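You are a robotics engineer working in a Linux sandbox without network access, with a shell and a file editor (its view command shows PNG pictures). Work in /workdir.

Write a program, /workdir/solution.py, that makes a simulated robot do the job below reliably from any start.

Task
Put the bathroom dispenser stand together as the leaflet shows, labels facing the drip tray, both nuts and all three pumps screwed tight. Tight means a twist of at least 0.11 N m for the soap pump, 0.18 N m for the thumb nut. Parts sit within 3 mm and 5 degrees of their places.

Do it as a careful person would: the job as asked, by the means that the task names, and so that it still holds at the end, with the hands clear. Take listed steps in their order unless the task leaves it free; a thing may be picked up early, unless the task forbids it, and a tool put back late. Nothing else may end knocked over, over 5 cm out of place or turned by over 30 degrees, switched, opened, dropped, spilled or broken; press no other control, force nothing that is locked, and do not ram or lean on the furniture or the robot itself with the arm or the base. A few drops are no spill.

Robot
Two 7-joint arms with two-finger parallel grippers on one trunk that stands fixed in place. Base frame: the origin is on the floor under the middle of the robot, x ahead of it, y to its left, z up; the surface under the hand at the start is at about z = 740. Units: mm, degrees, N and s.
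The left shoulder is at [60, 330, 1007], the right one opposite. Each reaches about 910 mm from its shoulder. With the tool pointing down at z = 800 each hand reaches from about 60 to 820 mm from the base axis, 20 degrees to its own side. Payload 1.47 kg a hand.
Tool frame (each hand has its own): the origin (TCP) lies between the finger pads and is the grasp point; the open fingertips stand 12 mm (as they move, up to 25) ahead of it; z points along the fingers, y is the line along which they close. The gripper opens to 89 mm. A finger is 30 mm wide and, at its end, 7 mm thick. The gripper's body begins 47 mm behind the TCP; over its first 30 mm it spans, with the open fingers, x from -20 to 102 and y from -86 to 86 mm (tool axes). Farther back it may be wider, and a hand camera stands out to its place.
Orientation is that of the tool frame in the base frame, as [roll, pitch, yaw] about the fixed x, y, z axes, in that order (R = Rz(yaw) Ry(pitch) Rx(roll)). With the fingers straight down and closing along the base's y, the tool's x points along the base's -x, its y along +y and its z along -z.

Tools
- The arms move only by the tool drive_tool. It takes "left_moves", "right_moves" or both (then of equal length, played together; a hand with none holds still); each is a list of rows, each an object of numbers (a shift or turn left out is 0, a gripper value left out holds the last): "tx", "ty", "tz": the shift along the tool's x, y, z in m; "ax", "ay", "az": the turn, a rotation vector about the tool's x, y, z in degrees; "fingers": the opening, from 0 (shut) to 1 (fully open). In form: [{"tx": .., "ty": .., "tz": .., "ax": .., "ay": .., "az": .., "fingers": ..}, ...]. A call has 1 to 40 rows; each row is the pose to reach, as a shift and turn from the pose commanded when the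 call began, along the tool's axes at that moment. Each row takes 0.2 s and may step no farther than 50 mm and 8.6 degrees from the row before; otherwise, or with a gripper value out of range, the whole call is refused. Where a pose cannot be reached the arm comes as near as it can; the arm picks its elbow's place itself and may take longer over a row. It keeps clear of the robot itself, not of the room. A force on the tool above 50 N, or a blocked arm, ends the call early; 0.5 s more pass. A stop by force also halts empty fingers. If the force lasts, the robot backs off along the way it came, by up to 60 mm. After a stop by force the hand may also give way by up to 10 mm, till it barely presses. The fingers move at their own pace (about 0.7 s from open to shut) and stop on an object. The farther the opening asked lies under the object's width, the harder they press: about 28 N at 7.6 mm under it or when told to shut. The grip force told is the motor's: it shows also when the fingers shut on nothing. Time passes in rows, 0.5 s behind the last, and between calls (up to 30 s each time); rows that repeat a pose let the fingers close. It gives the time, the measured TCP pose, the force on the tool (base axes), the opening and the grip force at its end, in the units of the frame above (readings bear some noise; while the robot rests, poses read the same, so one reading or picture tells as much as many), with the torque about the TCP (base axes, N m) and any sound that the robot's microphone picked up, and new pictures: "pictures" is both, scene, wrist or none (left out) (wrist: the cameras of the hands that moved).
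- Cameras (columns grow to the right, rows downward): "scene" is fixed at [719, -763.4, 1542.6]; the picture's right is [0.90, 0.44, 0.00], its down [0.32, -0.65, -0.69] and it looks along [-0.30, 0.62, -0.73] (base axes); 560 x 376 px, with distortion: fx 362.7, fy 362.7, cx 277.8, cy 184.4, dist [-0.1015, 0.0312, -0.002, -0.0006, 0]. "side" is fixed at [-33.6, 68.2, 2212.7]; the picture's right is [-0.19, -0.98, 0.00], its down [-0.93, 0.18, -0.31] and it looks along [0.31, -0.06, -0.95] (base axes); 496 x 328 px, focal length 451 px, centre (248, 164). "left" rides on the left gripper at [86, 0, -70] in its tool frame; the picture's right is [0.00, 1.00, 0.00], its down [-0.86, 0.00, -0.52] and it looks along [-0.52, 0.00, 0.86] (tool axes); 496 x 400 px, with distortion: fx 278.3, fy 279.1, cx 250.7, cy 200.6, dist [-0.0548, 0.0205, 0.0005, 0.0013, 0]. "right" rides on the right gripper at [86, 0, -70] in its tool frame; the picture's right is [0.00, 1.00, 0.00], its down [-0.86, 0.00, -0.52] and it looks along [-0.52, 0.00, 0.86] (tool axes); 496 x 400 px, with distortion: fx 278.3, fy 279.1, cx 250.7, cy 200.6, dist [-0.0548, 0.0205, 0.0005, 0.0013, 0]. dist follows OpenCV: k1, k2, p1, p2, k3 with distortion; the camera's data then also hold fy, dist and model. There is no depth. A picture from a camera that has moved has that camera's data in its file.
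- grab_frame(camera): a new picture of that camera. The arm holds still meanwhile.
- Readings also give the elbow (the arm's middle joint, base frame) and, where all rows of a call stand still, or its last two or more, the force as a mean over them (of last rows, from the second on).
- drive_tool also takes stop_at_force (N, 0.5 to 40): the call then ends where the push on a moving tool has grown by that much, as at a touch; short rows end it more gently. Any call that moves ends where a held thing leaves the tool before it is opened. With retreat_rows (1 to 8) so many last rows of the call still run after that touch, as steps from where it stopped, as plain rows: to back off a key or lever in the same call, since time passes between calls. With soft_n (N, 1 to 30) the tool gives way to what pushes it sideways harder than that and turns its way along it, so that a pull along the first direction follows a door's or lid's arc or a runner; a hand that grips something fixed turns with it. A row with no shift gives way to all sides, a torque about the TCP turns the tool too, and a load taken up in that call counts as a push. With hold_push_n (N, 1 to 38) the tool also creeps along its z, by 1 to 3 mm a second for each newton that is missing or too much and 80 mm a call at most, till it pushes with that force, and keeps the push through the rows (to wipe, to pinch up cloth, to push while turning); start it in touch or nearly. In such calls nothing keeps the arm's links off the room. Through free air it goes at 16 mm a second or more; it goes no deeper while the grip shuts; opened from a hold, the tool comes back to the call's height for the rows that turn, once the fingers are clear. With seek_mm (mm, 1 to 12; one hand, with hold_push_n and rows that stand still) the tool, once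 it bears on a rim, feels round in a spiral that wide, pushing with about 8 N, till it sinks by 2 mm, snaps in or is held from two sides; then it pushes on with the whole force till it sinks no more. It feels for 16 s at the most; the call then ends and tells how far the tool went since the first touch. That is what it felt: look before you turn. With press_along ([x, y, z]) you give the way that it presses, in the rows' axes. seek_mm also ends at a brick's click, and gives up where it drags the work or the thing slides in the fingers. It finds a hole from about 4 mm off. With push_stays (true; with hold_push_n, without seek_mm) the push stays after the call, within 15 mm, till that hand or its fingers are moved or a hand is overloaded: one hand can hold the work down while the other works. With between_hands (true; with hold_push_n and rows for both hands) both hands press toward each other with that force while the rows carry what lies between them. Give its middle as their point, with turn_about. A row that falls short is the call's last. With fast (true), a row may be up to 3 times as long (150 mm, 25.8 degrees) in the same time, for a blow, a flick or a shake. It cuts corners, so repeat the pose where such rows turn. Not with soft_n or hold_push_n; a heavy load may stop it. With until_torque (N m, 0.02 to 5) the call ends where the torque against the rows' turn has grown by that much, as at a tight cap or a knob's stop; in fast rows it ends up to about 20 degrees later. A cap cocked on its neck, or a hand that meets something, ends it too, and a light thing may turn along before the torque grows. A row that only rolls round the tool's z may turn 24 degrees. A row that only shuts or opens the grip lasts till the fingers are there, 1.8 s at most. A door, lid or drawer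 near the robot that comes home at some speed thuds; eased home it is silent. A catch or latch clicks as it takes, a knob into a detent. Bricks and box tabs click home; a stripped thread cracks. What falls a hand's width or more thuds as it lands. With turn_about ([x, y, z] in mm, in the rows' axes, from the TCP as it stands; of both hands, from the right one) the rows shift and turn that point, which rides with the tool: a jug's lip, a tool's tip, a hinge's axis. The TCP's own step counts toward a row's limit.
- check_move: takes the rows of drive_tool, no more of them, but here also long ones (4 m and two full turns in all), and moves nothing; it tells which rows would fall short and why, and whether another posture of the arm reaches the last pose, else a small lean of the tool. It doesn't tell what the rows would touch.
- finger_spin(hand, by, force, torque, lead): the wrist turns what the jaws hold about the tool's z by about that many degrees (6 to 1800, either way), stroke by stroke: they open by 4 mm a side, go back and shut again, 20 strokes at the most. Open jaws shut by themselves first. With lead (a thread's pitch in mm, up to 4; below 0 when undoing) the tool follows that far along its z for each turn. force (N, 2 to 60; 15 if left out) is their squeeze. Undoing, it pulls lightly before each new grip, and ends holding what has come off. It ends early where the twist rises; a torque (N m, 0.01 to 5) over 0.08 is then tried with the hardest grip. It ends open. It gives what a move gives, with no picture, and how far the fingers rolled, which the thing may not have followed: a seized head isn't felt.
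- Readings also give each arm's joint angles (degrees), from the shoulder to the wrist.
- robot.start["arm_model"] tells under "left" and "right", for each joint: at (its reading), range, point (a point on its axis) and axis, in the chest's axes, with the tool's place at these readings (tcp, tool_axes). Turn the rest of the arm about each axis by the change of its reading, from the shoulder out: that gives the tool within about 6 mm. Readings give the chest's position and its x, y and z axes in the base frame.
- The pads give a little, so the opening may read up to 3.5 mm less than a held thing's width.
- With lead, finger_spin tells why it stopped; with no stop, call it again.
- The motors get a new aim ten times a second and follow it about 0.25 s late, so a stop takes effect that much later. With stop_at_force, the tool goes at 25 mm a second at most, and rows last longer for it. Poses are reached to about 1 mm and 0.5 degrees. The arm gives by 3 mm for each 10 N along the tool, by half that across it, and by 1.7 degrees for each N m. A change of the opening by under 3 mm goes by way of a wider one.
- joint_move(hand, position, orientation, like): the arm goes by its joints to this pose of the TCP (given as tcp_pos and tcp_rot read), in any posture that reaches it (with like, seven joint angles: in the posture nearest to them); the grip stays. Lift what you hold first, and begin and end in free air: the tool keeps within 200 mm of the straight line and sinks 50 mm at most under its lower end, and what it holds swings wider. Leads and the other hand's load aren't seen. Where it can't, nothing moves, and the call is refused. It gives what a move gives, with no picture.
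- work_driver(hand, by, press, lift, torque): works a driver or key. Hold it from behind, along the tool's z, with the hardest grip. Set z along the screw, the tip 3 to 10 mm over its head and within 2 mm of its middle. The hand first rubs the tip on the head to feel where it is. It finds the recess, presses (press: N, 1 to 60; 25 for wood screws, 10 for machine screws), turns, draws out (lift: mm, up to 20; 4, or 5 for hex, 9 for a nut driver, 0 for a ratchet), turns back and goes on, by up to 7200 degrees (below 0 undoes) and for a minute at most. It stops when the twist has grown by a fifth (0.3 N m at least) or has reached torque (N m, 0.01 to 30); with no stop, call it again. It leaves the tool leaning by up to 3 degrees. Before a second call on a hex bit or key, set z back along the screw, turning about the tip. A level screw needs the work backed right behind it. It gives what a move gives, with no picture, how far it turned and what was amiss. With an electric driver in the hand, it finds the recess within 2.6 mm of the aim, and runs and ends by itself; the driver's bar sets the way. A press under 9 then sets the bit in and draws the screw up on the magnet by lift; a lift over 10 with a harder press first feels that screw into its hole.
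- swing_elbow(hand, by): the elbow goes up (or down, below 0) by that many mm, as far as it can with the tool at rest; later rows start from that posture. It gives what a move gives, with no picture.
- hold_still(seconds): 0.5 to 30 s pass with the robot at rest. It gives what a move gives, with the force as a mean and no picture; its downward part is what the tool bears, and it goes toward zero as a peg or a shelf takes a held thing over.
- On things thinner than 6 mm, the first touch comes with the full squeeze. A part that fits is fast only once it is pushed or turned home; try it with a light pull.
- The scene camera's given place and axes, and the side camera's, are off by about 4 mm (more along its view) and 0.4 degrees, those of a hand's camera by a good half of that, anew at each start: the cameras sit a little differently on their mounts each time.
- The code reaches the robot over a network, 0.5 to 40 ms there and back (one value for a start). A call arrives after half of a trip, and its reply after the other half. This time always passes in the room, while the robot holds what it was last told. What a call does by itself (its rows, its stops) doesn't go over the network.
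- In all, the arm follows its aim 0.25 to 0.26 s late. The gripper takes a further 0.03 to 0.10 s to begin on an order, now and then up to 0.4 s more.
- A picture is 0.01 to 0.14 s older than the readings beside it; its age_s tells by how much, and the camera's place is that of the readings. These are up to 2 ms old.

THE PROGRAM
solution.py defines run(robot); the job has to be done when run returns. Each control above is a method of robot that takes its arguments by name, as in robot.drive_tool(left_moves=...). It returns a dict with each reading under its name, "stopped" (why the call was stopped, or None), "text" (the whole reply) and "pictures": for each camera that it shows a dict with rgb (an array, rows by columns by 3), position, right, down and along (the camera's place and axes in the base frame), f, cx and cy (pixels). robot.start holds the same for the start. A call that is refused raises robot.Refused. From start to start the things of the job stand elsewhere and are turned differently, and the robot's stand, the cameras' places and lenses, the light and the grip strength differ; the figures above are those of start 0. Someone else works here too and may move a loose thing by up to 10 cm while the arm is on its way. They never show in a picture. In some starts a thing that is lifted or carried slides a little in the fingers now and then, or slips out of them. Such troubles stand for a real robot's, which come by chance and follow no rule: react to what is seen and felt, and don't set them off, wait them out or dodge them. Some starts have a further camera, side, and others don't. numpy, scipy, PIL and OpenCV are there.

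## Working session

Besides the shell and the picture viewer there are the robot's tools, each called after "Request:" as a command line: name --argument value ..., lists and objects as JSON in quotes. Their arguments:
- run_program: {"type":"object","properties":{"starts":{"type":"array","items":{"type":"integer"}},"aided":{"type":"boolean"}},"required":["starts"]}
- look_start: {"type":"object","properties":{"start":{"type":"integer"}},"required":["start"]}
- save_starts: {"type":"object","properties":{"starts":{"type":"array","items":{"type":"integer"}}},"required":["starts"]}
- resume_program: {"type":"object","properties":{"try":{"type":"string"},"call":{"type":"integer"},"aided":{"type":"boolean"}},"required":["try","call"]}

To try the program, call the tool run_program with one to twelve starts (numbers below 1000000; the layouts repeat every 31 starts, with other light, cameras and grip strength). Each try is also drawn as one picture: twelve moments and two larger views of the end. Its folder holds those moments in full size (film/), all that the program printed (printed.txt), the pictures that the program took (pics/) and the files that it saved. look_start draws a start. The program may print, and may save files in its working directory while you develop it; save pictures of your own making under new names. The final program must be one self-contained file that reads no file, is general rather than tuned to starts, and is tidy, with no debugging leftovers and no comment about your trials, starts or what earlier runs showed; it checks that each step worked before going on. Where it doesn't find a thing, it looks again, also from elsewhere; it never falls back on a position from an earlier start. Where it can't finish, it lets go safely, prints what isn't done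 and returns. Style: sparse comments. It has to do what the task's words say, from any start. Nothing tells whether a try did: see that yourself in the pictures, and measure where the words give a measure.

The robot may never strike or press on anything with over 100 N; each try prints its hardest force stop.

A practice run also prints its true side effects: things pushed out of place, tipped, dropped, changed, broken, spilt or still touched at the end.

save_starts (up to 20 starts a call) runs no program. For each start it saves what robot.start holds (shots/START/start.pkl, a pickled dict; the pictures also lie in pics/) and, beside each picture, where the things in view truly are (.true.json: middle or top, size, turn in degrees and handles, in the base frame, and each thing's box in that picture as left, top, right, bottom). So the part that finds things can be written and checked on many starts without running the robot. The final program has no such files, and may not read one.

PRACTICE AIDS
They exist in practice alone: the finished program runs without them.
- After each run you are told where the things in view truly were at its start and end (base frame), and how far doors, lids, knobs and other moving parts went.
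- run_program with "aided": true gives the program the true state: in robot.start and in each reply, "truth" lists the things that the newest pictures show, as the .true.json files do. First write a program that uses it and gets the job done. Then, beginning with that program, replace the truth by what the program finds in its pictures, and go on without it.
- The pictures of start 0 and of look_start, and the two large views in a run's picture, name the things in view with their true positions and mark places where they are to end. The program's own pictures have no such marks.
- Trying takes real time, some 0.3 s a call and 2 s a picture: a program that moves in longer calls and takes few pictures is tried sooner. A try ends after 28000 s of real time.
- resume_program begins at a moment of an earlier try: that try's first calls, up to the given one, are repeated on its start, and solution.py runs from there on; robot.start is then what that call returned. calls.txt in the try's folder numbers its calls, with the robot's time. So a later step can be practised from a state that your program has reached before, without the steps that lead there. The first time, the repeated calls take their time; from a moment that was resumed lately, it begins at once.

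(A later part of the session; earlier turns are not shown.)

```bash
cd /workdir; cat src/x_debug.py tools/bd.sh tools/lg.sh tools/show.py tools/dev.py tools/mock.py
```

```text
# ================================================================ development logging
import pickle, time, traceback, sys
np.set_printoptions(suppress=True,linewidth=200,precision=1)
_LOG=open('log.txt','w'); _D={'n':0,'job':None,'depth':0,'t':0,'truth':[], 'sum':[]}
def _log(*a): print(f"{_D['n']:4d} {_D['t']:6.1f}"+' '*(1+_D['depth']),*a,file=_LOG,flush=True)
_call=Arm.call
def _c(self,name,**k):
    _D['n']+=1
    try: o=_call(self,name,**k)
    except Trouble as e: _D['n']-=1; _log('REFUSED',e); raise
    _D['t']=o.get('time_s',_D['t'])
    if 'truth' in o and name=='grab_frame': _D['truth']=o['truth']
    if name!='grab_frame':
        rows=k.get(self.side+'_moves',[]); opt={a:b for a,b in k.items() if not a.endswith('_moves') and a not in('position','orientation','like','hand')}
        extra=[l for l in o['text'].split('\n') if l and not l.startswith(('time_s','left_','right_','chest','left joints','right joints','truth'))]
        last=np.array([rows[-1][a]*m for a,m in zip(('tx','ty','tz','ax','ay','az'),[1e3]*3+[1]*3)]) if rows else ''
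        _log(f"> {self.side[0]} {name[:5]}{len(rows)} {last} {opt or ''} @{self.pose[:3,3]} q{self.joints.round().astype(int)} F{self.reading('ft_force')} T{self.state[self.side+'_torque']} w{self.opening}",*extra)
    return o
Arm.call=_c
_look=Arm.look
def _l(self,*a):
    v=_look(self,*a); j=_D['job']; v.n=_D['n']; _log('look',self.side,v.eye)
    pickle.dump(dict(n=_D['n'],side=self.side,tool=self.pose,opening=self.opening,table_from=a[0],mount=self.mount.copy(),truth=_D['truth'],
        poses=[(t.name,t.pose,t.fitted) for t in j.things],held=j.held and j.things.index(j.held)),open('looks.pkl','ab'))
    return v
Arm.look=_l
def _desc(t):
    if t.pose is None: return t.name+' None'
    s=f"{t.name} {t.middle} yaw{yaw_of(t.pose):.1f} tilt{angle_between(t.pose[:3,2],UP):.1f}"
    c=[u for u in _D['truth'] if t.name in u['name']]
    if c:
        u=min(c,key=lambda u:norm(u['centre']-t.middle)); s+=f" | true {u['centre']} {u['yaw']} {u['tilt']} err{t.middle-u['centre']}"
    return s
def _show(x):
    if isinstance(x,Thing): return _desc(x)
    if isinstance(x,Pick): return f"pick({x.arm.side} w{x.grasp.width} at{x.grasp.pose[:3,3]} z{x.grasp.pose[:3,2]} lift{x.lift})"
    if isinstance(x,Grasp): return f"grasp({x.pose[:3,3]} z{np.round(x.pose[:3,2],2).tolist()})"
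    if isinstance(x,Place): return f"place({x.target.poses[x.index][:3,3]} base={x.target.base and x.target.base.name})"
    if isinstance(x,(bool,np.bool_,int,str)): return str(x)
    if isinstance(x,(float,np.floating)): return f'{x:.2f}'
    return ''
def _wrap(cls,name,enter=True):
    f=getattr(cls,name)
    def g(self,*a,**k):
        if enter: _log(name,*filter(None,map(_show,a)))
        _D['depth']+=1; t0=time.process_time()
        try: r=f(self,*a,**k)
        except Trouble as e: _D['depth']-=1; _log('!!',name,e); raise
        _D['depth']-=1; t0=time.process_time()-t0
        _log('=',name,_show(r),*[_show(x) for x in a[:1] if isinstance(x,Thing)],f'cpu{t0:.0f}' if t0>2 else ''); return r
    setattr(cls,name,g)
for _n in 'take put screw lower tighten hunt bring recover install fasten draw_stand_near read_label sits get_bearings'.split(): _wrap(Job,_n)
for _n in 'in_hand confirm spot plan_step'.split(): _wrap(Job,_n,False)
def _wf(name):
    f=globals()[name]
    def g(t,*a,**k):
        r=f(t,*a,**k); _D[name]=r
        if sys._getframe(1).f_code.co_name in('confirm','in_hand','sits','spot','put'): _log('   ',name,_show(r),_desc(t) if name in('fit',) else '')
        return r
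    globals()[name]=g
for _n in 'search best_fit fit edge_support shade_support'.split(): _wf(_n)
_insist=Job.insist
def _i(self,step,*a):
    n,t=_D['n'],_D['t']
    try: return _insist(self,step,*a)
    finally:
        _D['sum'].append(f"{n}:{_D['t']-t:.0f}")
        if step.__name__=='g' and not a:
            for x in self.things: _log('known',_desc(x))
            _log('mounts',[np.round(r.mount,2).tolist() for r in self.arms],self.area.tolist())
Job.insist=_i
_init=Job.__init__
def _ii(self,r): _init(self,r); _D['job']=self
Job.__init__=_ii
_run=run
def run(robot):
    t0=time.process_time()
    try: _run(robot)
    except Exception: traceback.print_exc(limit=-4); _log(traceback.format_exc())
    print(' '.join(_D['sum']),f"t{_D['t']:.0f} cpu{time.process_time()-t0:.0f}")
#!/bin/bash
cd /workdir; cat src/p[0-9]*.py src/x_debug.py > solution.py; python3 -m py_compile solution.py
#!/bin/bash
# lg.sh run from to [grep -v pattern]
awk -v a=$2 -v b=$3 '$1>=a && $1<=b' /workdir/runs/$1*/log.txt | grep -v "known\|${4:-zzzz}" | sed -e 's/  */ /g; s/\[ /[/g; s/ \]/]/g; s/stopped in row \([0-9]*\) ([a-z]* hand): /STOP\1 /; s/; the commanded pose is now the measured one//; s/{.stop_at_force.: /{f/; s/drive/d/; s/ tilt0.0//; s/press_along[^]]*]//; s/-0\.\([] ]\)/0\1/g; s/\([0-9]\)\.\([] ]\)/\1\2/g; s/hold_push_n/hp/; s/until_torque/ut/; s/the force on the tool//' | cut -c1-${W:-210}
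# show.py run n1 n2 ... : draws the model known at each look
exec(open('/workdir/tools/dev.py').read())
Ls=looks(sys.argv[1]); ims=[]
for n in sys.argv[2:]:
    L=Ls[min(Ls,key=lambda k:abs(k-int(n)))]; v=viewof(L); T=known(thingsof(L))
    im=draw(v,[] if os.environ.get('RAW') else T,s=float(os.environ.get('S',1.3)),blockers=T); cv2.putText(im,str(L['n']),(5,20),0,.7,(0,255,255),2); ims.append(im)
montage(ims,int(os.environ.get('C',2)),'/workdir/view/show.png')
import sys; sys.path.append("/workdir/tools")
import sys,os,glob,pickle,json,time
import numpy as np, cv2
_src=''.join(open(f).read() for f in sorted(glob.glob('/workdir/src/p[0-9]*.py')))
open('/tmp/_lib.py','w').write(_src)
exec(compile(_src,'/tmp/_lib.py','exec'))
def snapf(d,i): return pickle.load(open(glob.glob(f'{d}/snap_{i:03d}_*.pkl')[0],'rb'))+(glob.glob(f'{d}/snap_{i:03d}_*.pkl')[0].split('_')[-1][:-4],)
def toolpose(L,h): return frame(Rotation.from_euler('xyz',L[h+'_tcp_rot'],degrees=True).as_matrix(),L[h+'_tcp_pos'])
def loadviews(d,idx,mounts=None):
    mounts=mounts if mounts is not None else {}
    out=[]
    for i in idx:
        P,L,c=snapf(d,i); m=mounts.setdefault(c,np.zeros(6))
        v=View(P,m,toolpose(L,c),L[c+'_grip_width']) if c in('left','right') else View(P,m)
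        v.cam=c; v.L=L; out.append(v)
    return out
def draw(view,things,s=2,blockers=None,crop=None,mask=False,own=False):
    im=np.clip((view.smooth[...,::-1]/255.)**0.7*280,0,255).astype(np.uint8)
    if mask: im[view.free<.5]=im[view.free<.5]//2+np.array([60,0,0],np.uint8)
    im=cv2.resize(im,None,fx=s,fy=s,interpolation=cv2.INTER_CUBIC)
    for t in things:
        m=EdgeMatch(t,view,things if blockers is None else blockers,2,own=own)
        for p,q in zip(view.project(m.points),m.support()):
            cv2.circle(im,tuple(np.round(((p+.5)*s-.5)*8).astype(int)),6,(0,int(255*min(1,q*2)),int(255*(1-q))),-1,cv2.LINE_AA,3)
    if crop is not None:
        c=(view.project(crop[0])*s).astype(int); h=crop[1]
        im=cv2.getRectSubPix(im,(2*h,2*crop[-1]),tuple(map(float,c)))
    return im
def montage(ims,cols,out):
    H=max(i.shape[0] for i in ims);W=max(i.shape[1] for i in ims)
    ims=[np.pad(i,((0,H-i.shape[0]),(0,W-i.shape[1]),(0,0))) for i in ims]
    while len(ims)%cols: ims.append(ims[0]*0)
    cv2.imwrite(out,np.vstack([np.hstack(ims[i:i+cols]) for i in range(0,len(ims),cols)]))
np.set_printoptions(suppress=True,linewidth=180,precision=2)
def truths(d):
    out={}
    for f in sorted(glob.glob(d+'/snap_*.pkl')):
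        for t in pickle.load(open(f,'rb'))[1].get('truth',[]): out[(t['name'],tuple(np.round(np.array(t['centre'])/15)))]=t
    L=[]
    for t in out.values():
        if not any(u['name']==t['name'] and norm(np.subtract(u['centre'],t['centre']))<6 for u in L): L.append(t)
    return L
def tpose(t): return upright(*t['centre'][:2],t['yaw'],t['foot_top_z'][0])@shift(y=1 if 'stand' in t['name'] else 0)
from PIL import Image
def looks(run):
    """the looks of a logged run, by call number"""
    d=glob.glob(f'/workdir/runs/{run}')[0]; out={}; f=open(d+'/looks.pkl','rb')
    pics=sorted((p for p in glob.glob(d+'/pics/*.png') if not os.path.basename(p).startswith('000_')),key=lambda p:int(os.path.basename(p).split('_')[0]))
    for p in pics:
        try: L=pickle.load(f)
        except EOFError: break
        assert L['side'] in p
        L['file']=p; out[L['n']]=L
    return out
def viewof(L,mount=None):
    P=json.load(open(L['file'][:-3]+'json')); P['rgb']=np.array(Image.open(L['file']).convert('RGB'))
    v=View(P,L['mount'] if mount is None else mount,L['tool'],L['opening'],L['table_from']); v.n=L['n']; return v
def thingsof(L):
    T=[Leaflet(),Holder(),Rest(),Stand(),Bar(),Tray(),Bottle("shampoo","green"),Bottle("conditioner","cream"),Bottle("body wash","brown"),Pump(),Pump(),Pump(),Nut(),Nut()]
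    for t,p in zip(T,L['poses']): t.pose,t.fitted=p[1],p[2]
    return T
def known(T): return [t for t in T if t.pose is not None]
# kinematic mock: perception replaced by truth; usage: mock.py layouts...
exec(open('/workdir/tools/dev.py').read())
exec([l for l in open('/workdir/src/x_lab.py') if l.startswith('ARM_MODEL')][0])
import re,traceback
VERB=os.environ.get('V')
def layout(n):
    T={}
    for f in glob.glob(f'/workdir/shots/{n}/pics/*.true.json'):
        for t in json.load(open(f))['things']: T[(t['name'],tuple(t['centre']))]=t
    for d in glob.glob(f'/workdir/runs/018_start{n}'):
        for t in truths(d):
            if t['name'] in('leaflet','pump holder'): T[(t['name'],tuple(t['centre']))]=t
    return list(T.values())
class Refused(Exception): pass
class FakeView:
    def __init__(s,p,m,tool,*a): s.eye=apply(tool,CAMERA[:3,3])
    def sees(s,p,b): return np.ones(len(p),bool)
class Robot:
    Refused=Refused
    def __init__(s):
        s.st={'chest axes':np.eye(3),'chest position':[0,0,1007],'arm_model':ARM_MODEL,'stopped':None,'pictures':{'left':0,'right':0}}
        s.t=0;s.calls=0;s.pics=0;s.ch={};s.P={};s.turned=0;s.worst=(99,)
        for h in('left','right'):
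            s.ch[h]=Chain(ARM_MODEL[h],shift(z=1007)); s.set(h,np.array(ARM_MODEL[h]['at'])); s.st[h+'_grip_width']=89; s.st[h+'_ft_force']=[0,0,0]; s.st[h+'_torque']=[0,0,.3]
        s.start=dict(s.st)
    def set(s,h,q,P=None):
        P=s.ch[h].forward(q[None])[0] if P is None else P; s.P[h]=P
        s.st.update({h+'_tcp_pos':P[:3,3].copy(),h+'_tcp_rot':Rotation.from_matrix(P[:3,:3]).as_euler('xyz',degrees=True),h+'_joint angles':q})
    def grab_frame(s,camera): s.pics+=1; s.t+=.3; return dict(s.st)
    def joint_move(s,hand,position,orientation,like): s.set(hand,np.array(like)); s.t+=4; return dict(s.st)
    def drive_tool(s,left_moves=None,right_moves=None,**o):
        h='left' if left_moves else 'right'; P0=prev=s.P[h]; s.calls+=1; s.t+=.5; s.st['stopped']=None
        for r in left_moves or right_moves:
            P=P0@shift(r['tx']*1e3,r['ty']*1e3,r['tz']*1e3)@turn(r['ax'],r['ay'],r['az']); d=inverse(prev)@P; a=rotation_between(np.eye(4),d)
            if norm(d[:3,3])>50 or norm(a)>(24 if norm(a[:2])+norm(d[:3,3])<1e-6 else 8.6): raise RuntimeError(f'row too long {d[:3,3]} {a}')
            q=s.ch[h].solve(P,s.st[h+'_joint angles'],spare=0)[0]
            if np.isnan(q[0]) or np.abs(q-s.st[h+'_joint angles']).max()>30: print('   IK jump',q.round(),s.st[h+'_joint angles'].round()); q=s.st[h+'_joint angles'] if np.isnan(q[0]) else q
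            s.t+=max(.2,norm(d[:3,3])/25*('stop_at_force' in o)); s.set(h,q,P); prev=P
            w=r['fingers']*89; w=max(w,s.width) if w==0 and s.st[h+'_grip_width']>0 and (len(left_moves or right_moves)==1 or s.shut) else w
            if abs(w-s.st[h+'_grip_width'])>1: s.t+=.8
            s.shut=r['fingers']==0 and w>0; s.st[h+'_grip_width']=w
            if 'until_torque' in o:
                s.turned+=a[2]
                if s.turned>s.need: s.st['stopped']='tight'; break
        return dict(s.st)
    width=0;shut=False
View=FakeView
fit=best_fit=settle=edge_support=shade_support=lambda *a,**k:.8
calibrate=lambda *a,**k:None
def find_label(b,k):
    b.label_found=any(unit(v.eye-b.middle)@-b.pose[:3,1]>.3 for v in b.views) or len(b.views)>15; return -b.pose[None,:3,1]
def search(thing,*a):
    thing.pose=thing.truth if thing.pose is None else thing.pose; return 0 if thing.pose is None else .8
def wrap(cls,name,before):
    f=getattr(cls,name)
    def g(self,*a,**k): before(self,*a); return f(self,*a,**k)
    setattr(cls,name,g)
LOG=[]
def on_take(j,t,p): R.width=p.grasp.width; LOG.append(f"{t.name.split()[-1][:4]}:{p.arm.side[0]}{angle_between(-(t.pose@p.grasp.pose)[:3,2],UP):.0f}"+('' if p.grasp.cost<2.5 else f'w{p.grasp.width:.0f}')+('' if p.lift[2]==45 else 'x'))
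def on_put(j,t,g,p): LOG[-1]+=('' if p.target.base else '*')+(f">{angle_between(-(p.target.poses[p.index]@g.pose)[:3,2],UP):.0f}" if isinstance(t,Pump) else '')
def on_screw(j,p,th): R.width=th.width; R.turned=0; R.need=715 if th.lift else 2300
wrap(Job,'take',on_take); wrap(Job,'put',on_put); wrap(Job,'screw',on_screw)
def setup(job,n,rng):
    T=layout(n); by=lambda nm:[t for t in T if t['name'].startswith(nm)]
    for t in job.things: t.truth=None
    for t,nm in [(job.stand,'dispenser'),(job.tray,'drip'),(job.bar,'lock'),(job.holder,'pump holder')]+[(b,b.name) for b in job.bottles]:
        if by(nm): t.truth=tpose(by(nm)[0])
    for b in job.bottles:
        if b.truth is None: b.truth=upright(560,330,10)
    for t,u in zip(job.nuts,by('thumb')): t.truth=tpose(u)
    u=by('leaflet'); job.leaflet.truth=(upright(*u[0]['centre'][:2],u[0]['yaw']) if u else upright(max(t['centre'][0] for t in T if t['centre'][1]>50)+210,300,-90))@shift(y=-94)@Leaflet.rests[0]
    done=[]
    for t in job.things:
        if t.truth is not None: c=copy.copy(t); c.pose=t.truth; done.append(c)
    for t,u in zip(job.pumps,by('soap')):
        c=[]
        for yaw in rng.permutation(36)*10:
            for roll in (78,-78):
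                P=turn(z=yaw)@turn(x=u['tilt'])@turn(z=roll); P[:3,3]=u['centre']-P[:3,:3]@t.bounds.mid
                g=gaps(apply(P,t.skin(5)),0,done,table=0).min(); c.append((min(g,0)-(0 if u['centre'][2]<761 or g<3 else 1),P))
        t.truth=max(c,key=lambda x:x[0])[1]; c=copy.copy(t); c.pose=t.truth; done.append(c)
_init=Job.__init__
for n in map(int,sys.argv[1:]):
    R=Robot(); LOG.clear(); J=[]
    def init(self,r): _init(self,r); setup(self,n%31,np.random.default_rng(n)); J.append(self)
    Job.__init__=init; t0=time.time()
    _pd=globals().get('_pd') or plan_drag
    def plan_drag(*a):
        p=_pd(*a); LOG.append('drag?' if p is None else f"drag{p[2][:2].astype(int).tolist()}{len(p[4])}".replace(' ','')); return p
    try: run(R)
    except Exception: traceback.print_exc(limit=-3)
    print(n,f'cpu{time.time()-t0:.0f} t{R.t:.0f} c{R.calls} p{R.pics}',' '.join(LOG),flush=True)
```

```bash
cd /workdir; head -c 3500 view/ov.txt; echo; ls runs | tail -8; cat tools/det.py | head -50; cat runs/024_start13/printed.txt
```

```text
0 ['scene', 'right', 'left', 'side'] [383.3, 80.9, 1105.1] [376.2, -268.9, 1071.0] [-0.1, 0.0, 1007.0]
    bar rest [442.0, 298.0, 747.0] [192.0, 60.0, 14.0] -71.0 0 [740.0, 754.0]
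    body wash bottle [322.0, 4.0, 798.0] [44.0, 44.0, 117.0] 33.0 0 [740.0, 857.0]
    conditioner bottle [325.0, 187.0, 798.0] [44.0, 44.0, 117.0] 67.0 0 [740.0, 857.0]
    dispenser stand [570.0, -117.0, 803.0] [284.0, 112.0, 126.0] -164.0 0 [740.0, 866.0]
    drip tray [405.0, -347.0, 748.0] [180.0, 34.0, 16.0] -100.0 0 [740.0, 756.0]
    lock bar [442.0, 298.0, 757.0] [280.0, 38.0, 6.0] -71.0 0 [754.0, 760.0]
    pump holder [532.0, -360.0, 779.0] [230.0, 70.0, 78.0] -90.0 0 [740.0, 818.0]
    shampoo bottle [448.0, 69.0, 798.0] [44.0, 44.0, 117.0] 142.0 0 [740.0, 857.0]
    soap pump [386.0, -110.0, 758.0] [32.0, 52.0, 101.0] -139.0 102 [726.0, 791.0]
    soap pump [451.0, -365.0, 752.0] [32.0, 52.0, 101.0] -16.0 90 [728.0, 777.0]
    soap pump [692.0, -329.0, 758.0] [32.0, 52.0, 101.0] -159.0 102 [726.0, 791.0]
    thumb nut [389.0, -489.0, 749.0] [27.0, 27.0, 18.0] -35.0 0 [740.0, 758.0]
    thumb nut [746.0, -365.0, 749.0] [27.0, 27.0, 18.0] 141.0 0 [740.0, 758.0]
1 ['scene', 'right', 'left', 'side'] [351.4, 172.4, 1105.0] [446.9, -200.0, 1068.2] [0.1, -0.0, 1007.0]
    body wash bottle [550.0, 490.0, 798.0] [44.0, 44.0, 117.0] 172.0 0 [740.0, 857.0]
    conditioner bottle [699.0, 199.0, 798.0] [44.0, 44.0, 117.0] -147.0 0 [740.0, 857.0]
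    dispenser stand [722.0, 34.0, 803.0] [284.0, 112.0, 126.0] 163.0 0 [740.0, 866.0]
    drip tray [536.0, -177.0, 748.0] [180.0, 34.0, 16.0] -91.0 0 [740.0, 756.0]
    lock bar [758.0, 431.0, 757.0] [280.0, 38.0, 6.0] -112.0 0 [754.0, 760.0]
    pump holder [732.0, -210.0, 779.0] [230.0, 70.0, 78.0] -90.0 0 [740.0, 818.0]
    shampoo bottle [584.0, 392.0, 798.0] [44.0, 44.0, 117.0] -153.0 0 [740.0, 857.0]
    soap pump [501.0, -267.0, 752.0] [32.0, 52.0, 101.0] 26.0 90 [728.0, 777.0]
    soap pump [505.0, -120.0, 754.0] [32.0, 52.0, 101.0] -63.0 80 [715.0, 793.0]
    soap pump [653.0, -71.0, 758.0] [32.0, 52.0, 101.0] 36.0 100 [726.0, 789.0]
    thumb nut [466.0, -163.0, 749.0] [27.0, 27.0, 18.0] -171.0 0 [740.0, 758.0]
    thumb nut [658.0, -197.0, 749.0] [27.0, 27.0, 18.0] 9.0 0 [740.0, 758.0]
2 ['scene', 'right', 'left', 'side'] [373.5, 118.0, 1104.6] [387.4, -253.4, 1059.1] [-0.0, -0.1, 1007.2]
    bar rest [519.0, 255.0, 747.0] [192.0, 60.0, 14.0] -70.0 0 [740.0, 754.0]
    body wash bottle [352.0, 274.0, 798.0] [44.0, 44.0, 117.0] -5.0 0 [740.0, 857.0]
    conditioner bottle [668.0, 229.0, 798.0] [44.0, 44.0, 117.0] -105.0 0 [740.0, 857.0]
    dispenser stand [609.0, -46.0, 803.0] [284.0, 112.0, 126.0] -93.0 0 [740.0, 866.0]
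    drip tray [426.0, -419.0, 748.0] [180.0, 34.0, 16.0] 13.0 0 [740.0, 756.0]
    lock bar [519.0, 255.0, 757.0] [280.0, 38.0, 6.0] -70.0 0 [754.0, 760.0]
    pump holder [603.0, -401.0, 779.0] [230.0, 70.0, 78.0] -100.0 0 [740.0, 818.0]
    shampoo bottle [398.0, 188.0, 798.0] [44.0, 44.0, 117.0] 101.0 0 [740.0, 857.0]
    soap pump [288.0, -275.0, 758.0] [32.0, 52.0, 101.0] 69.0 102 [726.0, 791.0]
    soap pump [560.0, -423.0, 762.0] [32.0, 52.0, 101.0] -53.0 100 [734.0, 791.0]
    soap pump [595.0, -267.0, 759.0] [32.0, 52.0, 101.0] -120.0 102 [728.0, 790.0]
    thumb nut [388.0, -91.0, 749.0] [27.0, 27.0, 18.0] 1.0 0 [740.0, 758.0]
    thumb nut [736.0, -118.0, 749.0] [27.0, 27.0, 18.0] -138.0 0 [740.0, 758.0]
3 ['scene', 'right', 'left', 'side'] [359.2, 155.8, 1102.5] [359.0, -156.6,
022_start22
023_start0
023_start13
023_start29
023_start3
024_start0
024_start13
024_start29
exec(open('/workdir/tools/dev.py').read())
NAMES={'stand':'dispenser stand','green':'shampoo bottle','white':'conditioner bottle','brown':'body wash bottle'}
def err(t,T):
    n=NAMES.get(t.name,t.name); c=[u for u in T if u['name']==n]
    if t.pose is None: return 'none'
    if not c: return '?'
    m=t.middle if n!='leaflet' else apply(t.pose@inverse(t.rests[0]),[0,94,133])
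    u=min(c,key=lambda u:norm(m-u['centre'])); e=norm(m-u['centre'])
    a=0 if n in('soap pump','thumb nut') else abs((yaw_of(t.pose)-u['yaw']+t.period/2)%t.period-t.period/2)
    if n=='soap pump': a=abs(angle_between(t.pose[:3,2],UP)-u['tilt'])
    return ('' if e<(5 if n!='leaflet' else 14) and a<5 else '!!')+f'{e:.0f}/{a:.0f}'
REG=((230,1050),(-700,700))
for d in sys.argv[1:]:
    V=loadviews(d,range(8)); T=truths(d); known=[]; t0=time.time(); out=[]
    for t in [Leaflet(),Holder(),Bar(),Tray(),Stand(),Bottle('green','green'),Bottle('brown','brown'),Bottle('white','cream'),None,Pump(),Pump(),Pump(),Nut(),Nut(),Pump(),Nut()]:
        if t is None: calibrate([k for k in known[1:]],V,known,V[::4]); continue
        t1=time.time(); s=search(t,V+(loadviews(d,[8]) if t.name=='leaflet' else []),known,REG)
        out.append(f'{t.name.split()[-1][:5]} {s:.2f} {err(t,T)}'+(f' [{time.time()-t1:.0f}s]' if time.time()-t1>5 else ''))
        if s>.3: known.append(t)
    print(d[-2:],f'{time.time()-t0:.0f}s',' | '.join(out),flush=True)
the drip tray does not go home
the left arm was stopped on its way
the fingers missed the lock bar
the fingers missed the lock bar
the fingers missed the lock bar
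the stand is not where it was
the stand is not where it was
the stand is not where it was
Not done: pump of the shampoo, pump of the conditioner, pump of the body wash
0:85 32:0 32:189 169:60 206:26 223:48 247:88 315:118 388:144 483:280 t1048 cpu201
```

View /workdir/start0/pics/000_scene.png

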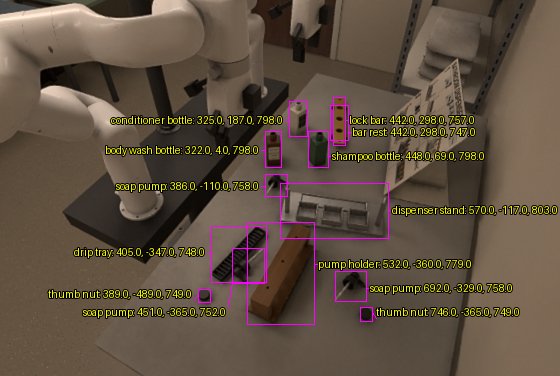

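```bash
cd /workdir; grep -l finger_spin src/e*.py; grep -n "finger_spin" src/e*.py | cut -c1-200; W=170 tools/lg.sh 024_start13 315 388 "edge_supp\|shade_supp" | cut -c1-170 | head -95
```

```text
src/e7.py
src/e7.py:11:        o=R.call('finger_spin',hand='right',by=360 if i<2 else 1800,force=15,torque=0.25,lead=1.0); R.aim=R.pose; R.rep('spin'); R.snap(); R.truth('nut')
 315 496.6 look left [603.8 52.8 995.9]
 315 496.6 fit 0.78 lock bar [528 5.7 851] yaw30.8 | true [528.0, 5.0, 851.0] -149.0 0 err[0 0.7 0]
 315 496.6 = sits True lock bar [528 5.7 851] yaw30.8 | true [528.0, 5.0, 851.0] -149.0 0 err[0 0.7 0] 
 315 496.6 = install lock bar [528 5.7 851] yaw30.8 | true [528.0, 5.0, 851.0] -149.0 0 err[0 0.7 0] 
 315 496.6 fasten 114.00
 315 496.6 bring thumb nut [415.2 -165.5 748.7] yaw0.0 | true [415.0, -166.0, 749.0] -15.0 0 err[0.2 0.5 -0.3]
 315 496.6 = plan_step thumb nut [415.2 -165.5 748.7] yaw0.0 | true [415.0, -166.0, 749.0] -15.0 0 err[0.2 0.5 -0.3] 
 316 500.9 > l d9 [-177.2 89.3 108.5 1.1 4.9 30.7] @[415.9 -164.8 844.9] q[43 34 14 91 -9 56 60] F[-0.2 -0.5 0.4] T[0.03, 0.02, -0.01] w40.9
 317 500.9 look left [497.3 -161.9 911.7]
 317 500.9 = confirm True thumb nut [415.1 -165.5 748.7] yaw0.0 | true [415.0, -166.0, 749.0] -15.0 0 err[0.1 0.5 -0.3] 
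 317 500.9 take thumb nut [415.1 -165.5 748.7] yaw0.0 | true [415.0, -166.0, 749.0] -15.0 0 err[0.1 0.5 -0.3] pick(left w26.3 at[0 0 29.3] z[0 0 -1] lift[0 0 45])
 318 504.4 > l d3 [-0.3 0.1 70 0 0 0] {f6} @[415.7 -165 774.5] q[44 41 12 93 -11 48 61] F[0.1 0.8 0.5] T[-0.02, 0.01, 0.03] w40.9
 319 505.2 > l d1 [-0.6 0.5 5.2 0 0 0] {f6} @[415 -166 769.7] q[44 41 12 93 -11 47 61] F[-0.6 0.2 0.5] T[0.01, 0.0, -0.02] w40.9
 320 506.1 > l d1 [0 0 0 0 0 0] @[415 -166 769.7] q[44 41 12 93 -11 47 61] F[-0.3 0.7 1.2] T[0.0, 0.0, -0.04] w26.4
 321 508.4 > l d2 [0 0 -45 0 0 0] {f14} @[413.9 -166.3 815.3] q[44 37 13 92 -10 52 61] F[0.7 -0.3 0.3] T[0.04, 0.03, -0.05] w26.4
 321 508.4 = take thumb nut [415.1 -165.5 748.7] yaw0.0 | true [415.0, -166.0, 749.0] -15.0 0 err[0.1 0.5 -0.3] 
 321 508.4 put thumb nut [415.1 -165.5 748.7] yaw0.0 | true [415.0, -166.0, 749.0] -15.0 0 err[0.1 0.5 -0.3] grasp([0 0 29.3] z[0.0, 0.0, -1.0]) place([637.3 68.1 863.5] 
 322 511.5 > l d12 [222.9 -234.3 -105.9 0 0 -0.4] @[637.7 68.1 920.6] q[19 35 8 76 -4 69 27] F[0 0.5 0] T[0.01, -0.02, 0.0] w26.4
 323 511.5 look left [719.1 71 987.4]
 323 511.5 best_fit 0.83 
 323 511.5 = in_hand grasp([1 0 29.9] z[-0.03, -0.0, -1.0]) thumb nut [637.4 67.9 899.4] yaw0.2 tilt1.8 | true [638.0, 68.0, 900.0] -15.0 0 err[-0.6 -0.1 -0.6] 
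 323 511.5 fit 0.70 stand [514.5 24 803] yaw-148.8 | true [518.0, 25.0, 803.0] -149.0 0 err[-3.5 -1 0]
 323 511.5 = confirm True stand [514.5 24 803] yaw-148.8 | true [518.0, 25.0, 803.0] -149.0 0 err[-3.5 -1 0] 
 323 511.5 lower grasp([1 0 29.9] z[-0.03, -0.0, -1.0]) place([633.6 70.5 863.5] base=stand) False
 324 513.3 > l d1 [-2.8 -2.1 20.7 0 -1.7 -0.8] {f6} @[634.5 70.3 899.4] q[19 36 8 77 -4 68 28] F[1 0.2 0.1] T[-0.01, -0.02, 0.04] w26.4
 325 514.0 > l d1 [0.1 0 2.5 0 0 0] {f6} @[634.5 70.3 897.4] q[19 36 8 77 -4 68 28] F[-0.7 0.5 0.1] T[-0.02, 0.02, 0.01] w26.4
 326 515.3 > l d3 [0.2 0 6.5 0 0 0] {f6} @[634.9 70.4 896.2] q[19 37 8 77 -4 68 28] F[-0.6 -0.1 0.9] T[0.01, 0.0, 0.01] w26.4 STOP3  changed by as much as was asked; the 
 326 515.3 = lower False 
 327 516.2 > l d1 [-1 -0.1 -23.2 0.1 -0.1 0.1] @[634 69.8 919.9] q[19 36 8 75 -4 71 28] F[-0.4 -0.4 0] T[0.0, 0.02, -0.01] w26.4
 328 516.2 look left [717.4 74 984.1]
 328 516.2 best_fit 0.83 
 328 516.2 = in_hand grasp([1.1 0 30] z[-0.03, -0.0, -1.0]) thumb nut [633 69.7 898.6] yaw1.3 tilt0.2 | true [634.0, 70.0, 899.0] -14.0 2 err[-1 -0.3 -0.4] 
 328 516.2 fit 0.70 stand [514.8 23.7 803] yaw-148.8 | true [518.0, 25.0, 803.0] -149.0 0 err[-3.2 -1.3 0]
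 328 516.2 = confirm True stand [514.8 23.7 803] yaw-148.8 | true [518.0, 25.0, 803.0] -149.0 0 err[-3.2 -1.3 0] 
 328 516.2 lower grasp([1.1 0 30] z[-0.03, -0.0, -1.0]) place([634 70.2 863.5] base=stand) True
 329 517.8 > l d1 [1.1 0.2 19.9 0 -0.2 0] {f6} @[634.2 69.9 900.2] q[19 37 8 77 -4 69 28] F[0.2 -0.2 -1.2] T[-0.03, 0.01, -0.03] w26.4
 330 518.5 > l d1 [0.9 -0.4 0.6 0 0 0] {f6} @[635 71.6 899.5] q[19 37 8 77 -4 69 28] F[0.2 -0.4 -1.5] T[0.03, 0.0, -0.03] w26.4
 331 519.2 > l d1 [0 1.3 0 0 0 0] {f6} @[635.4 70.5 899.3] q[19 37 8 76 -4 69 28] F[-0.4 0 -0.8] T[0.0, 0.0, -0.02] w26.4
 332 520.0 > l d1 [-0.9 -0.9 1.9 0 0 0] {f6} @[634.1 71 897.2] q[19 37 8 77 -4 68 28] F[-0.3 0 -0.1] T[-0.01, -0.02, 0.02] w26.4
 333 520.7 > l d1 [1 0.7 0.1 0 0 0] {f6} @[635.5 70.3 897.3] q[19 37 8 76 -4 68 28] F[0.1 0.1 -0.1] T[-0.01, -0.01, 0.01] w26.4
 334 522.2 > l d3 [0.2 0 6.5 0 0 0] {f6} @[637.1 70.8 891.5] q[19 37 8 77 -4 68 28] F[2.1 0.2 0.7] T[0.01, -0.09, 0.02] w26.4 STOP3  changed by as much as was asked; the 
 334 522.2 = lower True 
 335 523.1 > l d1 [0 0 0 0 0 0] @[635.4 69.9 891.3] q[18 37 8 77 -4 68 28] F[0.2 0 -0.5] T[0.01, 0.0, 0.04] w34.4
 336 524.3 > l d3 [-1.8 0.1 -60 0 0 0] @[635.7 70.3 951.4] q[19 36 8 70 -3 77 27] F[-0.1 -0.5 0] T[-0.02, 0.01, -0.01] w34.4
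 336 524.3 = put thumb nut [634 70.2 872.2] yaw1.2 | true [634.0, 70.0, 899.0] -14.0 2 err[0 0.2 -26.8] 
 336 524.3 = bring thumb nut [634 70.2 872.2] yaw1.2 | true [634.0, 70.0, 899.0] -14.0 2 err[0 0.2 -26.8] cpu3
 336 524.3 sits thumb nut [634 70.2 872.2] yaw1.2 | true [634.0, 70.0, 899.0] -14.0 2 err[0 0.2 -26.8] 10
 337 524.3 look left [719.5 74.8 1015]
 337 524.3 fit 0.71 thumb nut [635.3 70.8 868.1] yaw1.2 | true [637.0, 71.0, 871.0] -14.0 0 err[-1.7 -0.2 -2.9]
 338 528.5 > l d17 [-31.1 -51.9 -40.7 -33.4 -17.8 -114.7] @[605.1 122.1 993.4] q[16 7 -2 112 33 43 114] F[0.6 0.1 0.5] T[0.03, -0.01, 0.01] w0.1
 339 528.5 look left [551.6 211.4 1009.5]
 339 528.5 fit 0.64 thumb nut [636 71.3 871.5] yaw1.2 | true [637.0, 71.0, 871.0] -14.0 0 err[-1 0.3 0.5]
 339 528.5 = sits True thumb nut [636 71.3 871.5] yaw1.2 | true [637.0, 71.0, 871.0] -14.0 0 err[-1 0.3 0.5] 
 339 528.5 screw thumb nut [636 71.3 871.5] yaw1.2 | true [637.0, 71.0, 871.0] -14.0 0 err[-1 0.3 0.5]
 340 530.3 > l d6 [-19.9 1 81.6 -4.3 30.7 -15.4] @[636 70.5 932] q[30 34 -8 75 5 71 158] F[1 0.4 -0.1] T[-0.04, 0.02, 0.01] w37.9
 341 532.7 > l d2 [0 -0.3 46 0 0 0] {f6} @[633.8 70.6 886.2] q[30 36 -8 81 5 64 157] F[0.1 0.4 -0.6] T[-0.01, 0.02, -0.02] w37.9
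 342 533.4 > l d1 [-1.1 2 3 0 0 0] {f6} @[637.2 71.3 883.5] q[30 36 -8 80 5 64 157] F[-0.1 0 0.2] T[0.01, 0.0, 0.0] w37.9
 343 534.1 > l d1 [0.9 -0.8 0.3 0 0 0] {f6} @[635.5 71.1 883] q[30 36 -8 80 5 64 157] F[-0.1 0.1 0.2] T[0.0, -0.04, 0.0] w37.9
 344 535.0 > l d1 [0 0 0 0 0 0] @[636.1 71.6 883.4] q[30 36 -8 80 5 64 157] F[1.8 1.2 -0.3] T[0.04, -0.08, -0.01] w26.8
 345 538.8 > l d14 [0 0 0 0 0 320] {'hp': 4, 'ut': 0.13} @[635.9 71 882] q[-7 45 46 79 -32 69 -143] F[0.5 1.5 3.6] T[0.03, 0.04, 0.04] w26.8
 346 539.7 > l d1 [0 0 0 0 0 0] @[635.4 71.3 879.1] q[-7 45 46 79 -32 69 -143] F[0.1 0.3 -0.3] T[0.0, 0.02, -0.06] w37.4
 347 542.8 > l d13 [0 0 0 0 0 -302.8] @[635.8 71.8 878.8] q[30 37 -8 80 6 64 140] F[-0.7 0 -0.8] T[-0.01, 0.02, 0.02] w37.4
 348 543.9 > l d3 [-0.5 -0.1 -4.4 -0.4 -0.1 -17.2] {f6} @[636.8 70.8 882.2] q[32 37 -11 80 8 64 156] F[0.5 -0.5 -0.5] T[0.01, 0.01, 0.02] w37.4
 349 544.7 > l d1 [0.9 -0.2 -1 0 0 0] {f6} @[635.3 71.4 883.9] q[32 36 -11 81 8 64 156] F[0 0.9 0.4] T[-0.01, -0.03, 0.0] w37.4
 350 545.6 > l d1 [0 0 0 0 0 0] @[636 71.7 884.4] q[32 36 -11 81 8 64 156] F[2.3 1 1.1] T[0.04, 0.01, 0.0] w26.4
 351 549.3 > l d14 [0 0 0 0 0 320] {'hp': 4, 'ut': 0.13} @[635.5 70.8 883.4] q[-5 44 43 80 -30 68 -144] F[-0.2 2.2 2] T[-0.13, -0.03, 0.03] w26.4
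 352 550.7 > l d1 [0 0 0 0 0 0] @[635.4 70.7 883.4] q[-5 44 43 80 -30 68 -144] F[-0.2 -0.1 0.3] T[0.01, -0.01, 0.0] w38.4
 353 553.9 > l d13 [0 0 0 0 0 -303.9] @[634.9 71 880.1] q[34 36 -13 81 8 63 139] F[0.2 1.2 0.2] T[0.0, 0.0, 0.01] w38.4
 354 555.0 > l d3 [-0.3 1.1 -3.1 0 0.1 -16.1] {f6} @[636.4 70.8 883.6] q[36 37 -16 80 10 65 154] F[-0.2 -0.2 0.9] T[0.03, 0.0, -0.02] w38.4
 355 556.2 > l d1 [0 0 0 0 0 0] @[636.6 71.1 883.9] q[36 37 -16 80 10 65 154] F[0.4 0.5 0.3] T[0.02, -0.01, -0.01] w26.4
 356 559.9 > l d14 [0 0 0 0 0 320] {'hp': 4, 'ut': 0.13} @[636.3 70.7 882.4] q[-3 43 40 79 -28 68 -145] F[-2.1 1.6 4.3] T[-0.19, -0.01, 0.05] w26.4
 357 561.2 > l d1 [0 0 0 0 0 0] @[636.3 70.7 882.4] q[-3 43 40 80 -28 68 -145] F[-0.5 0.3 0.6] T[-0.02, 0.02, -0.01] w38.3
 358 564.6 > l d13 [0 0 0 0 0 -304.9] @[636.9 70.6 879.8] q[35 37 -15 80 10 64 139] F[-1.3 -0.2 0.5] T[0.04, 0.0, 0.01] w38.3
 359 565.5 > l d2 [1.1 -0.4 -3.4 0.3 0 -15] {f6} @[635.3 71.2 883.6] q[37 37 -18 80 12 64 153] F[0 -0.4 -0.1] T[-0.01, 0.03, 0.02] w38.3
 360 566.6 > l d1 [0 0 0 0 0 0] @[636 71.7 883.9] q[37 37 -18 80 12 64 153] F[2 1.4 -0.2] T[0.04, -0.04, 0.0] w26.7
 361 570.4 > l d14 [0 0 0 0 0 320] {'hp': 4, 'ut': 0.13} @[635.3 71 882.8] q[-2 42 38 80 -27 68 -146] F[-1.8 1.5 4.6] T[-0.13, -0.03, 0.02] w26.7
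 362 571.7 > l d1 [0 0 0 0 0 0] @[635.3 71 882.7] q[-2 42 38 80 -27 68 -146] F[0.6 -0.2 -0.5] T[0.0, 0.04, 0.02] w37.5
 363 575.0 > l d14 [0 0 0 0 0 -305.7] @[635.4 70.8 879.7] q[36 37 -17 80 11 64 139] F[0 -0.3 -0.6] T[0.0, -0.02, -0.01] w37.5
 364 576.0 > l d2 [0.1 0.8 -3.5 -0.4 -0.1 -14.4] {f6} @[635.6 71.1 882.8] q[38 37 -19 80 13 64 153] F[-0.6 -0.1 -0.4] T[0.01, -0.02, 0.0] w37.5
 365 576.9 > l d1 [0 0 0 0 0 0] @[636.4 71.3 883.5] q[38 38 -19 80 13 65 153] F[0.9 -0.3 -1] T[-0.03, 0.0, -0.04] w26.4
 366 580.6 > l d14 [0 0 0 0 0 320] {'hp': 4, 'ut': 0.13} @[636.2 71 882.2] q[-2 42 37 80 -26 67 -146] F[0.4 -1.3 4.6] T[0.17, 0.05, -0.01] w26.4
 367 581.5 > l d1 [0 0 0 0 0 0] @[635.4 71.8 879.1] q[-2 42 37 80 -26 66 -146] F[0.5 -0.2 -0.2] T[-0.01, -0.04, 0.0] w38.6
 368 584.9 > l d14 [0 0 0 0 0 -305.6] @[636.2 71.1 878.5] q[37 37 -18 81 12 64 139] F[-0.6 -0.6 -0.5] T[0.0, -0.04, 0.03] w38.6
 369 585.8 > l d2 [0.3 -0.1 -4.7 0.2 -0.1 -14.1] {f6} @[635.6 71.8 883.1] q[39 37 -20 80 13 64 152] F[-0.3 0.9 -0.1] T[-0.01, -0.05, -0.03] w38.6
 370 586.9 > l d1 [0 0 0 0 0 0] @[635.8 72 883.9] q[39 37 -20 80 13 64 152] F[1.2 0 0.9] T[0.03, 0.07, -0.01] w26.8
 371 590.7 > l d14 [0 0 0 0 0 320] {'hp': 4, 'ut': 0.13} @[635.3 71.1 882.5] q[-2 41 37 80 -25 67 -147] F[-2 -0.3 3.7] T[0.0, 0.08, 0.0] w26.5
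 372 592.0 > l d1 [0 0 0 0 0 0] @[635.3 71.1 882.5] q[-2 41 37 80 -25 67 -147] F[-0.2 -0.9 0.4] T[-0.03, 0.01, 0.01] w37.5
 373 595.5 > l d14 [0 0 0 0 0 -306.8] @[635.5 71.5 880] q[37 37 -18 81 12 64 140] F[-0.1 -0.2 1.1] T[0.02, 0.0, 0.0] w37.5
 374 596.4 > l d2 [-0.4 0.3 -3.2 0 0 -13.5] {f6} @[636.4 71.6 883.1] q[39 38 -21 80 14 64 152] F[0.4 0 -0.2] T[-0.01, 0.01, 0.01] w37.5
 375 597.3 > l d1 [0 0 0 0 0 0] @[636.4 71.5 883.2] q[39 38 -20 80 14 64 152] F[0.9 -1.6 -0.2] T[0.0, -0.01, 0.04] w26.7
 376 600.6 > l d14 [0 0 0 0 0 320] {'hp': 4, 'ut': 0.13} @[636.8 70.3 881.4] q[7 38 24 80 -17 64 -82] F[2 -1.1 0.3] T[-0.15, 0.04, -0.04] w26.4 STOP13 the torque grew by 
 376 600.6 tighten
 377 601.8 > l d3 [0 0 0 0 0 3.5] @[636.8 70.4 881.4] q[7 38 24 80 -17 65 -85] F[-0.8 0.4 0] T[0.03, -0.05, 0.01] w26.4
 378 602.9 > l d3 [0 0 0 0 0 3.5] @[636.8 70.4 881.4] q[6 38 25 80 -18 65 -88] F[0 -0.1 -0.4] T[0.09, 0.02, 0.06] w26.4
 379 604.0 > l d3 [0 0 0 0 0 3.5] @[636.8 70.4 881.4] q[6 39 26 80 -18 65 -91] F[-0.6 -0.5 0.3] T[-0.04, 0.05, 0.08] w26.4
```

```bash
cd /workdir; cat src/e7.py | cut -c1-260; grep -l "spin" runs/*/printed.txt; for f in $(grep -l "spin" runs/*/printed.txt | head -2); do grep -A1 "spin" $f | cut -c1-330 | head -24; done
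```

```text
def run(robot):
    L,R=lab(robot)
    L.mount[:]=M29['left']; R.mount[:]=M29['right']
    S=upright(479.5,-103.7,-84.8)
    G=shift(0,0,24.8+3)@turn(z=180)@DOWN
    Q=S@shift(POSTS,ROW,STUD_TOP)@turn(z=90)@G
    G=inhand(R,make_nut(),G); Q=shift(*(S@shift(POSTS,ROW,STUD_TOP)@turn(z=90)@G)[:3,3])@frame(Q[:3,:3])
    R.go(shift(z=4)@Q); fine(R,shift(z=3)@Q); R.snap(); R.truth('nut')
    R.by(z=-6,step=2,stop_at_force=4); R.truth('nut'); R.by(z=-10,step=2,stop_at_force=4); R.snap(); R.truth('nut')
    for i in range(4):
        o=R.call('finger_spin',hand='right',by=360 if i<2 else 1800,force=15,torque=0.25,lead=1.0); R.aim=R.pose; R.rep('spin'); R.snap(); R.truth('nut')
runs/012_start29/printed.txt
261.1 r spin [ 512.4 -227.3  892. ]  q[  8   4   4 125   0  51   8] F[-0.8  0.9 -1.1] T[0.0, 0.01, 0.0] w40.5 g0.0  fingers rolled: 360.0 strokes: 4
snap 3 right
--
288.8 r spin [ 512.6 -227.2  890.9]  q[  8   4   5 125   0  50   8] F[ 0.   0.4 -0.1] T[-0.02, -0.02, 0.03] w40.5 g0.0  fingers rolled: 360.0 strokes: 4
snap 4 right
--
351.9 r spin [ 513.  -226.8  886.6]  q[ 12   4   0 126   0  49 148] F[-0.3 -0.3  0.4] T[0.01, 0.0, -0.01] w40.5 g0.1  fingers rolled: 1040.0 strokes: 7
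snap 5 right
--
404.8 r spin [ 512.6 -227.3  885.7]  q[  6   4   7 126   0  49 -16] F[ 0.3 -0.7 -0.3] T[0.0, 0.02, 0.0] w39.6 g0.1 the twist at the wrist rose to the torque asked for fingers rolled: 544.0 strokes: 6 stopped: the twist at the wrist rose to the torque asked for
snap 6 right
```

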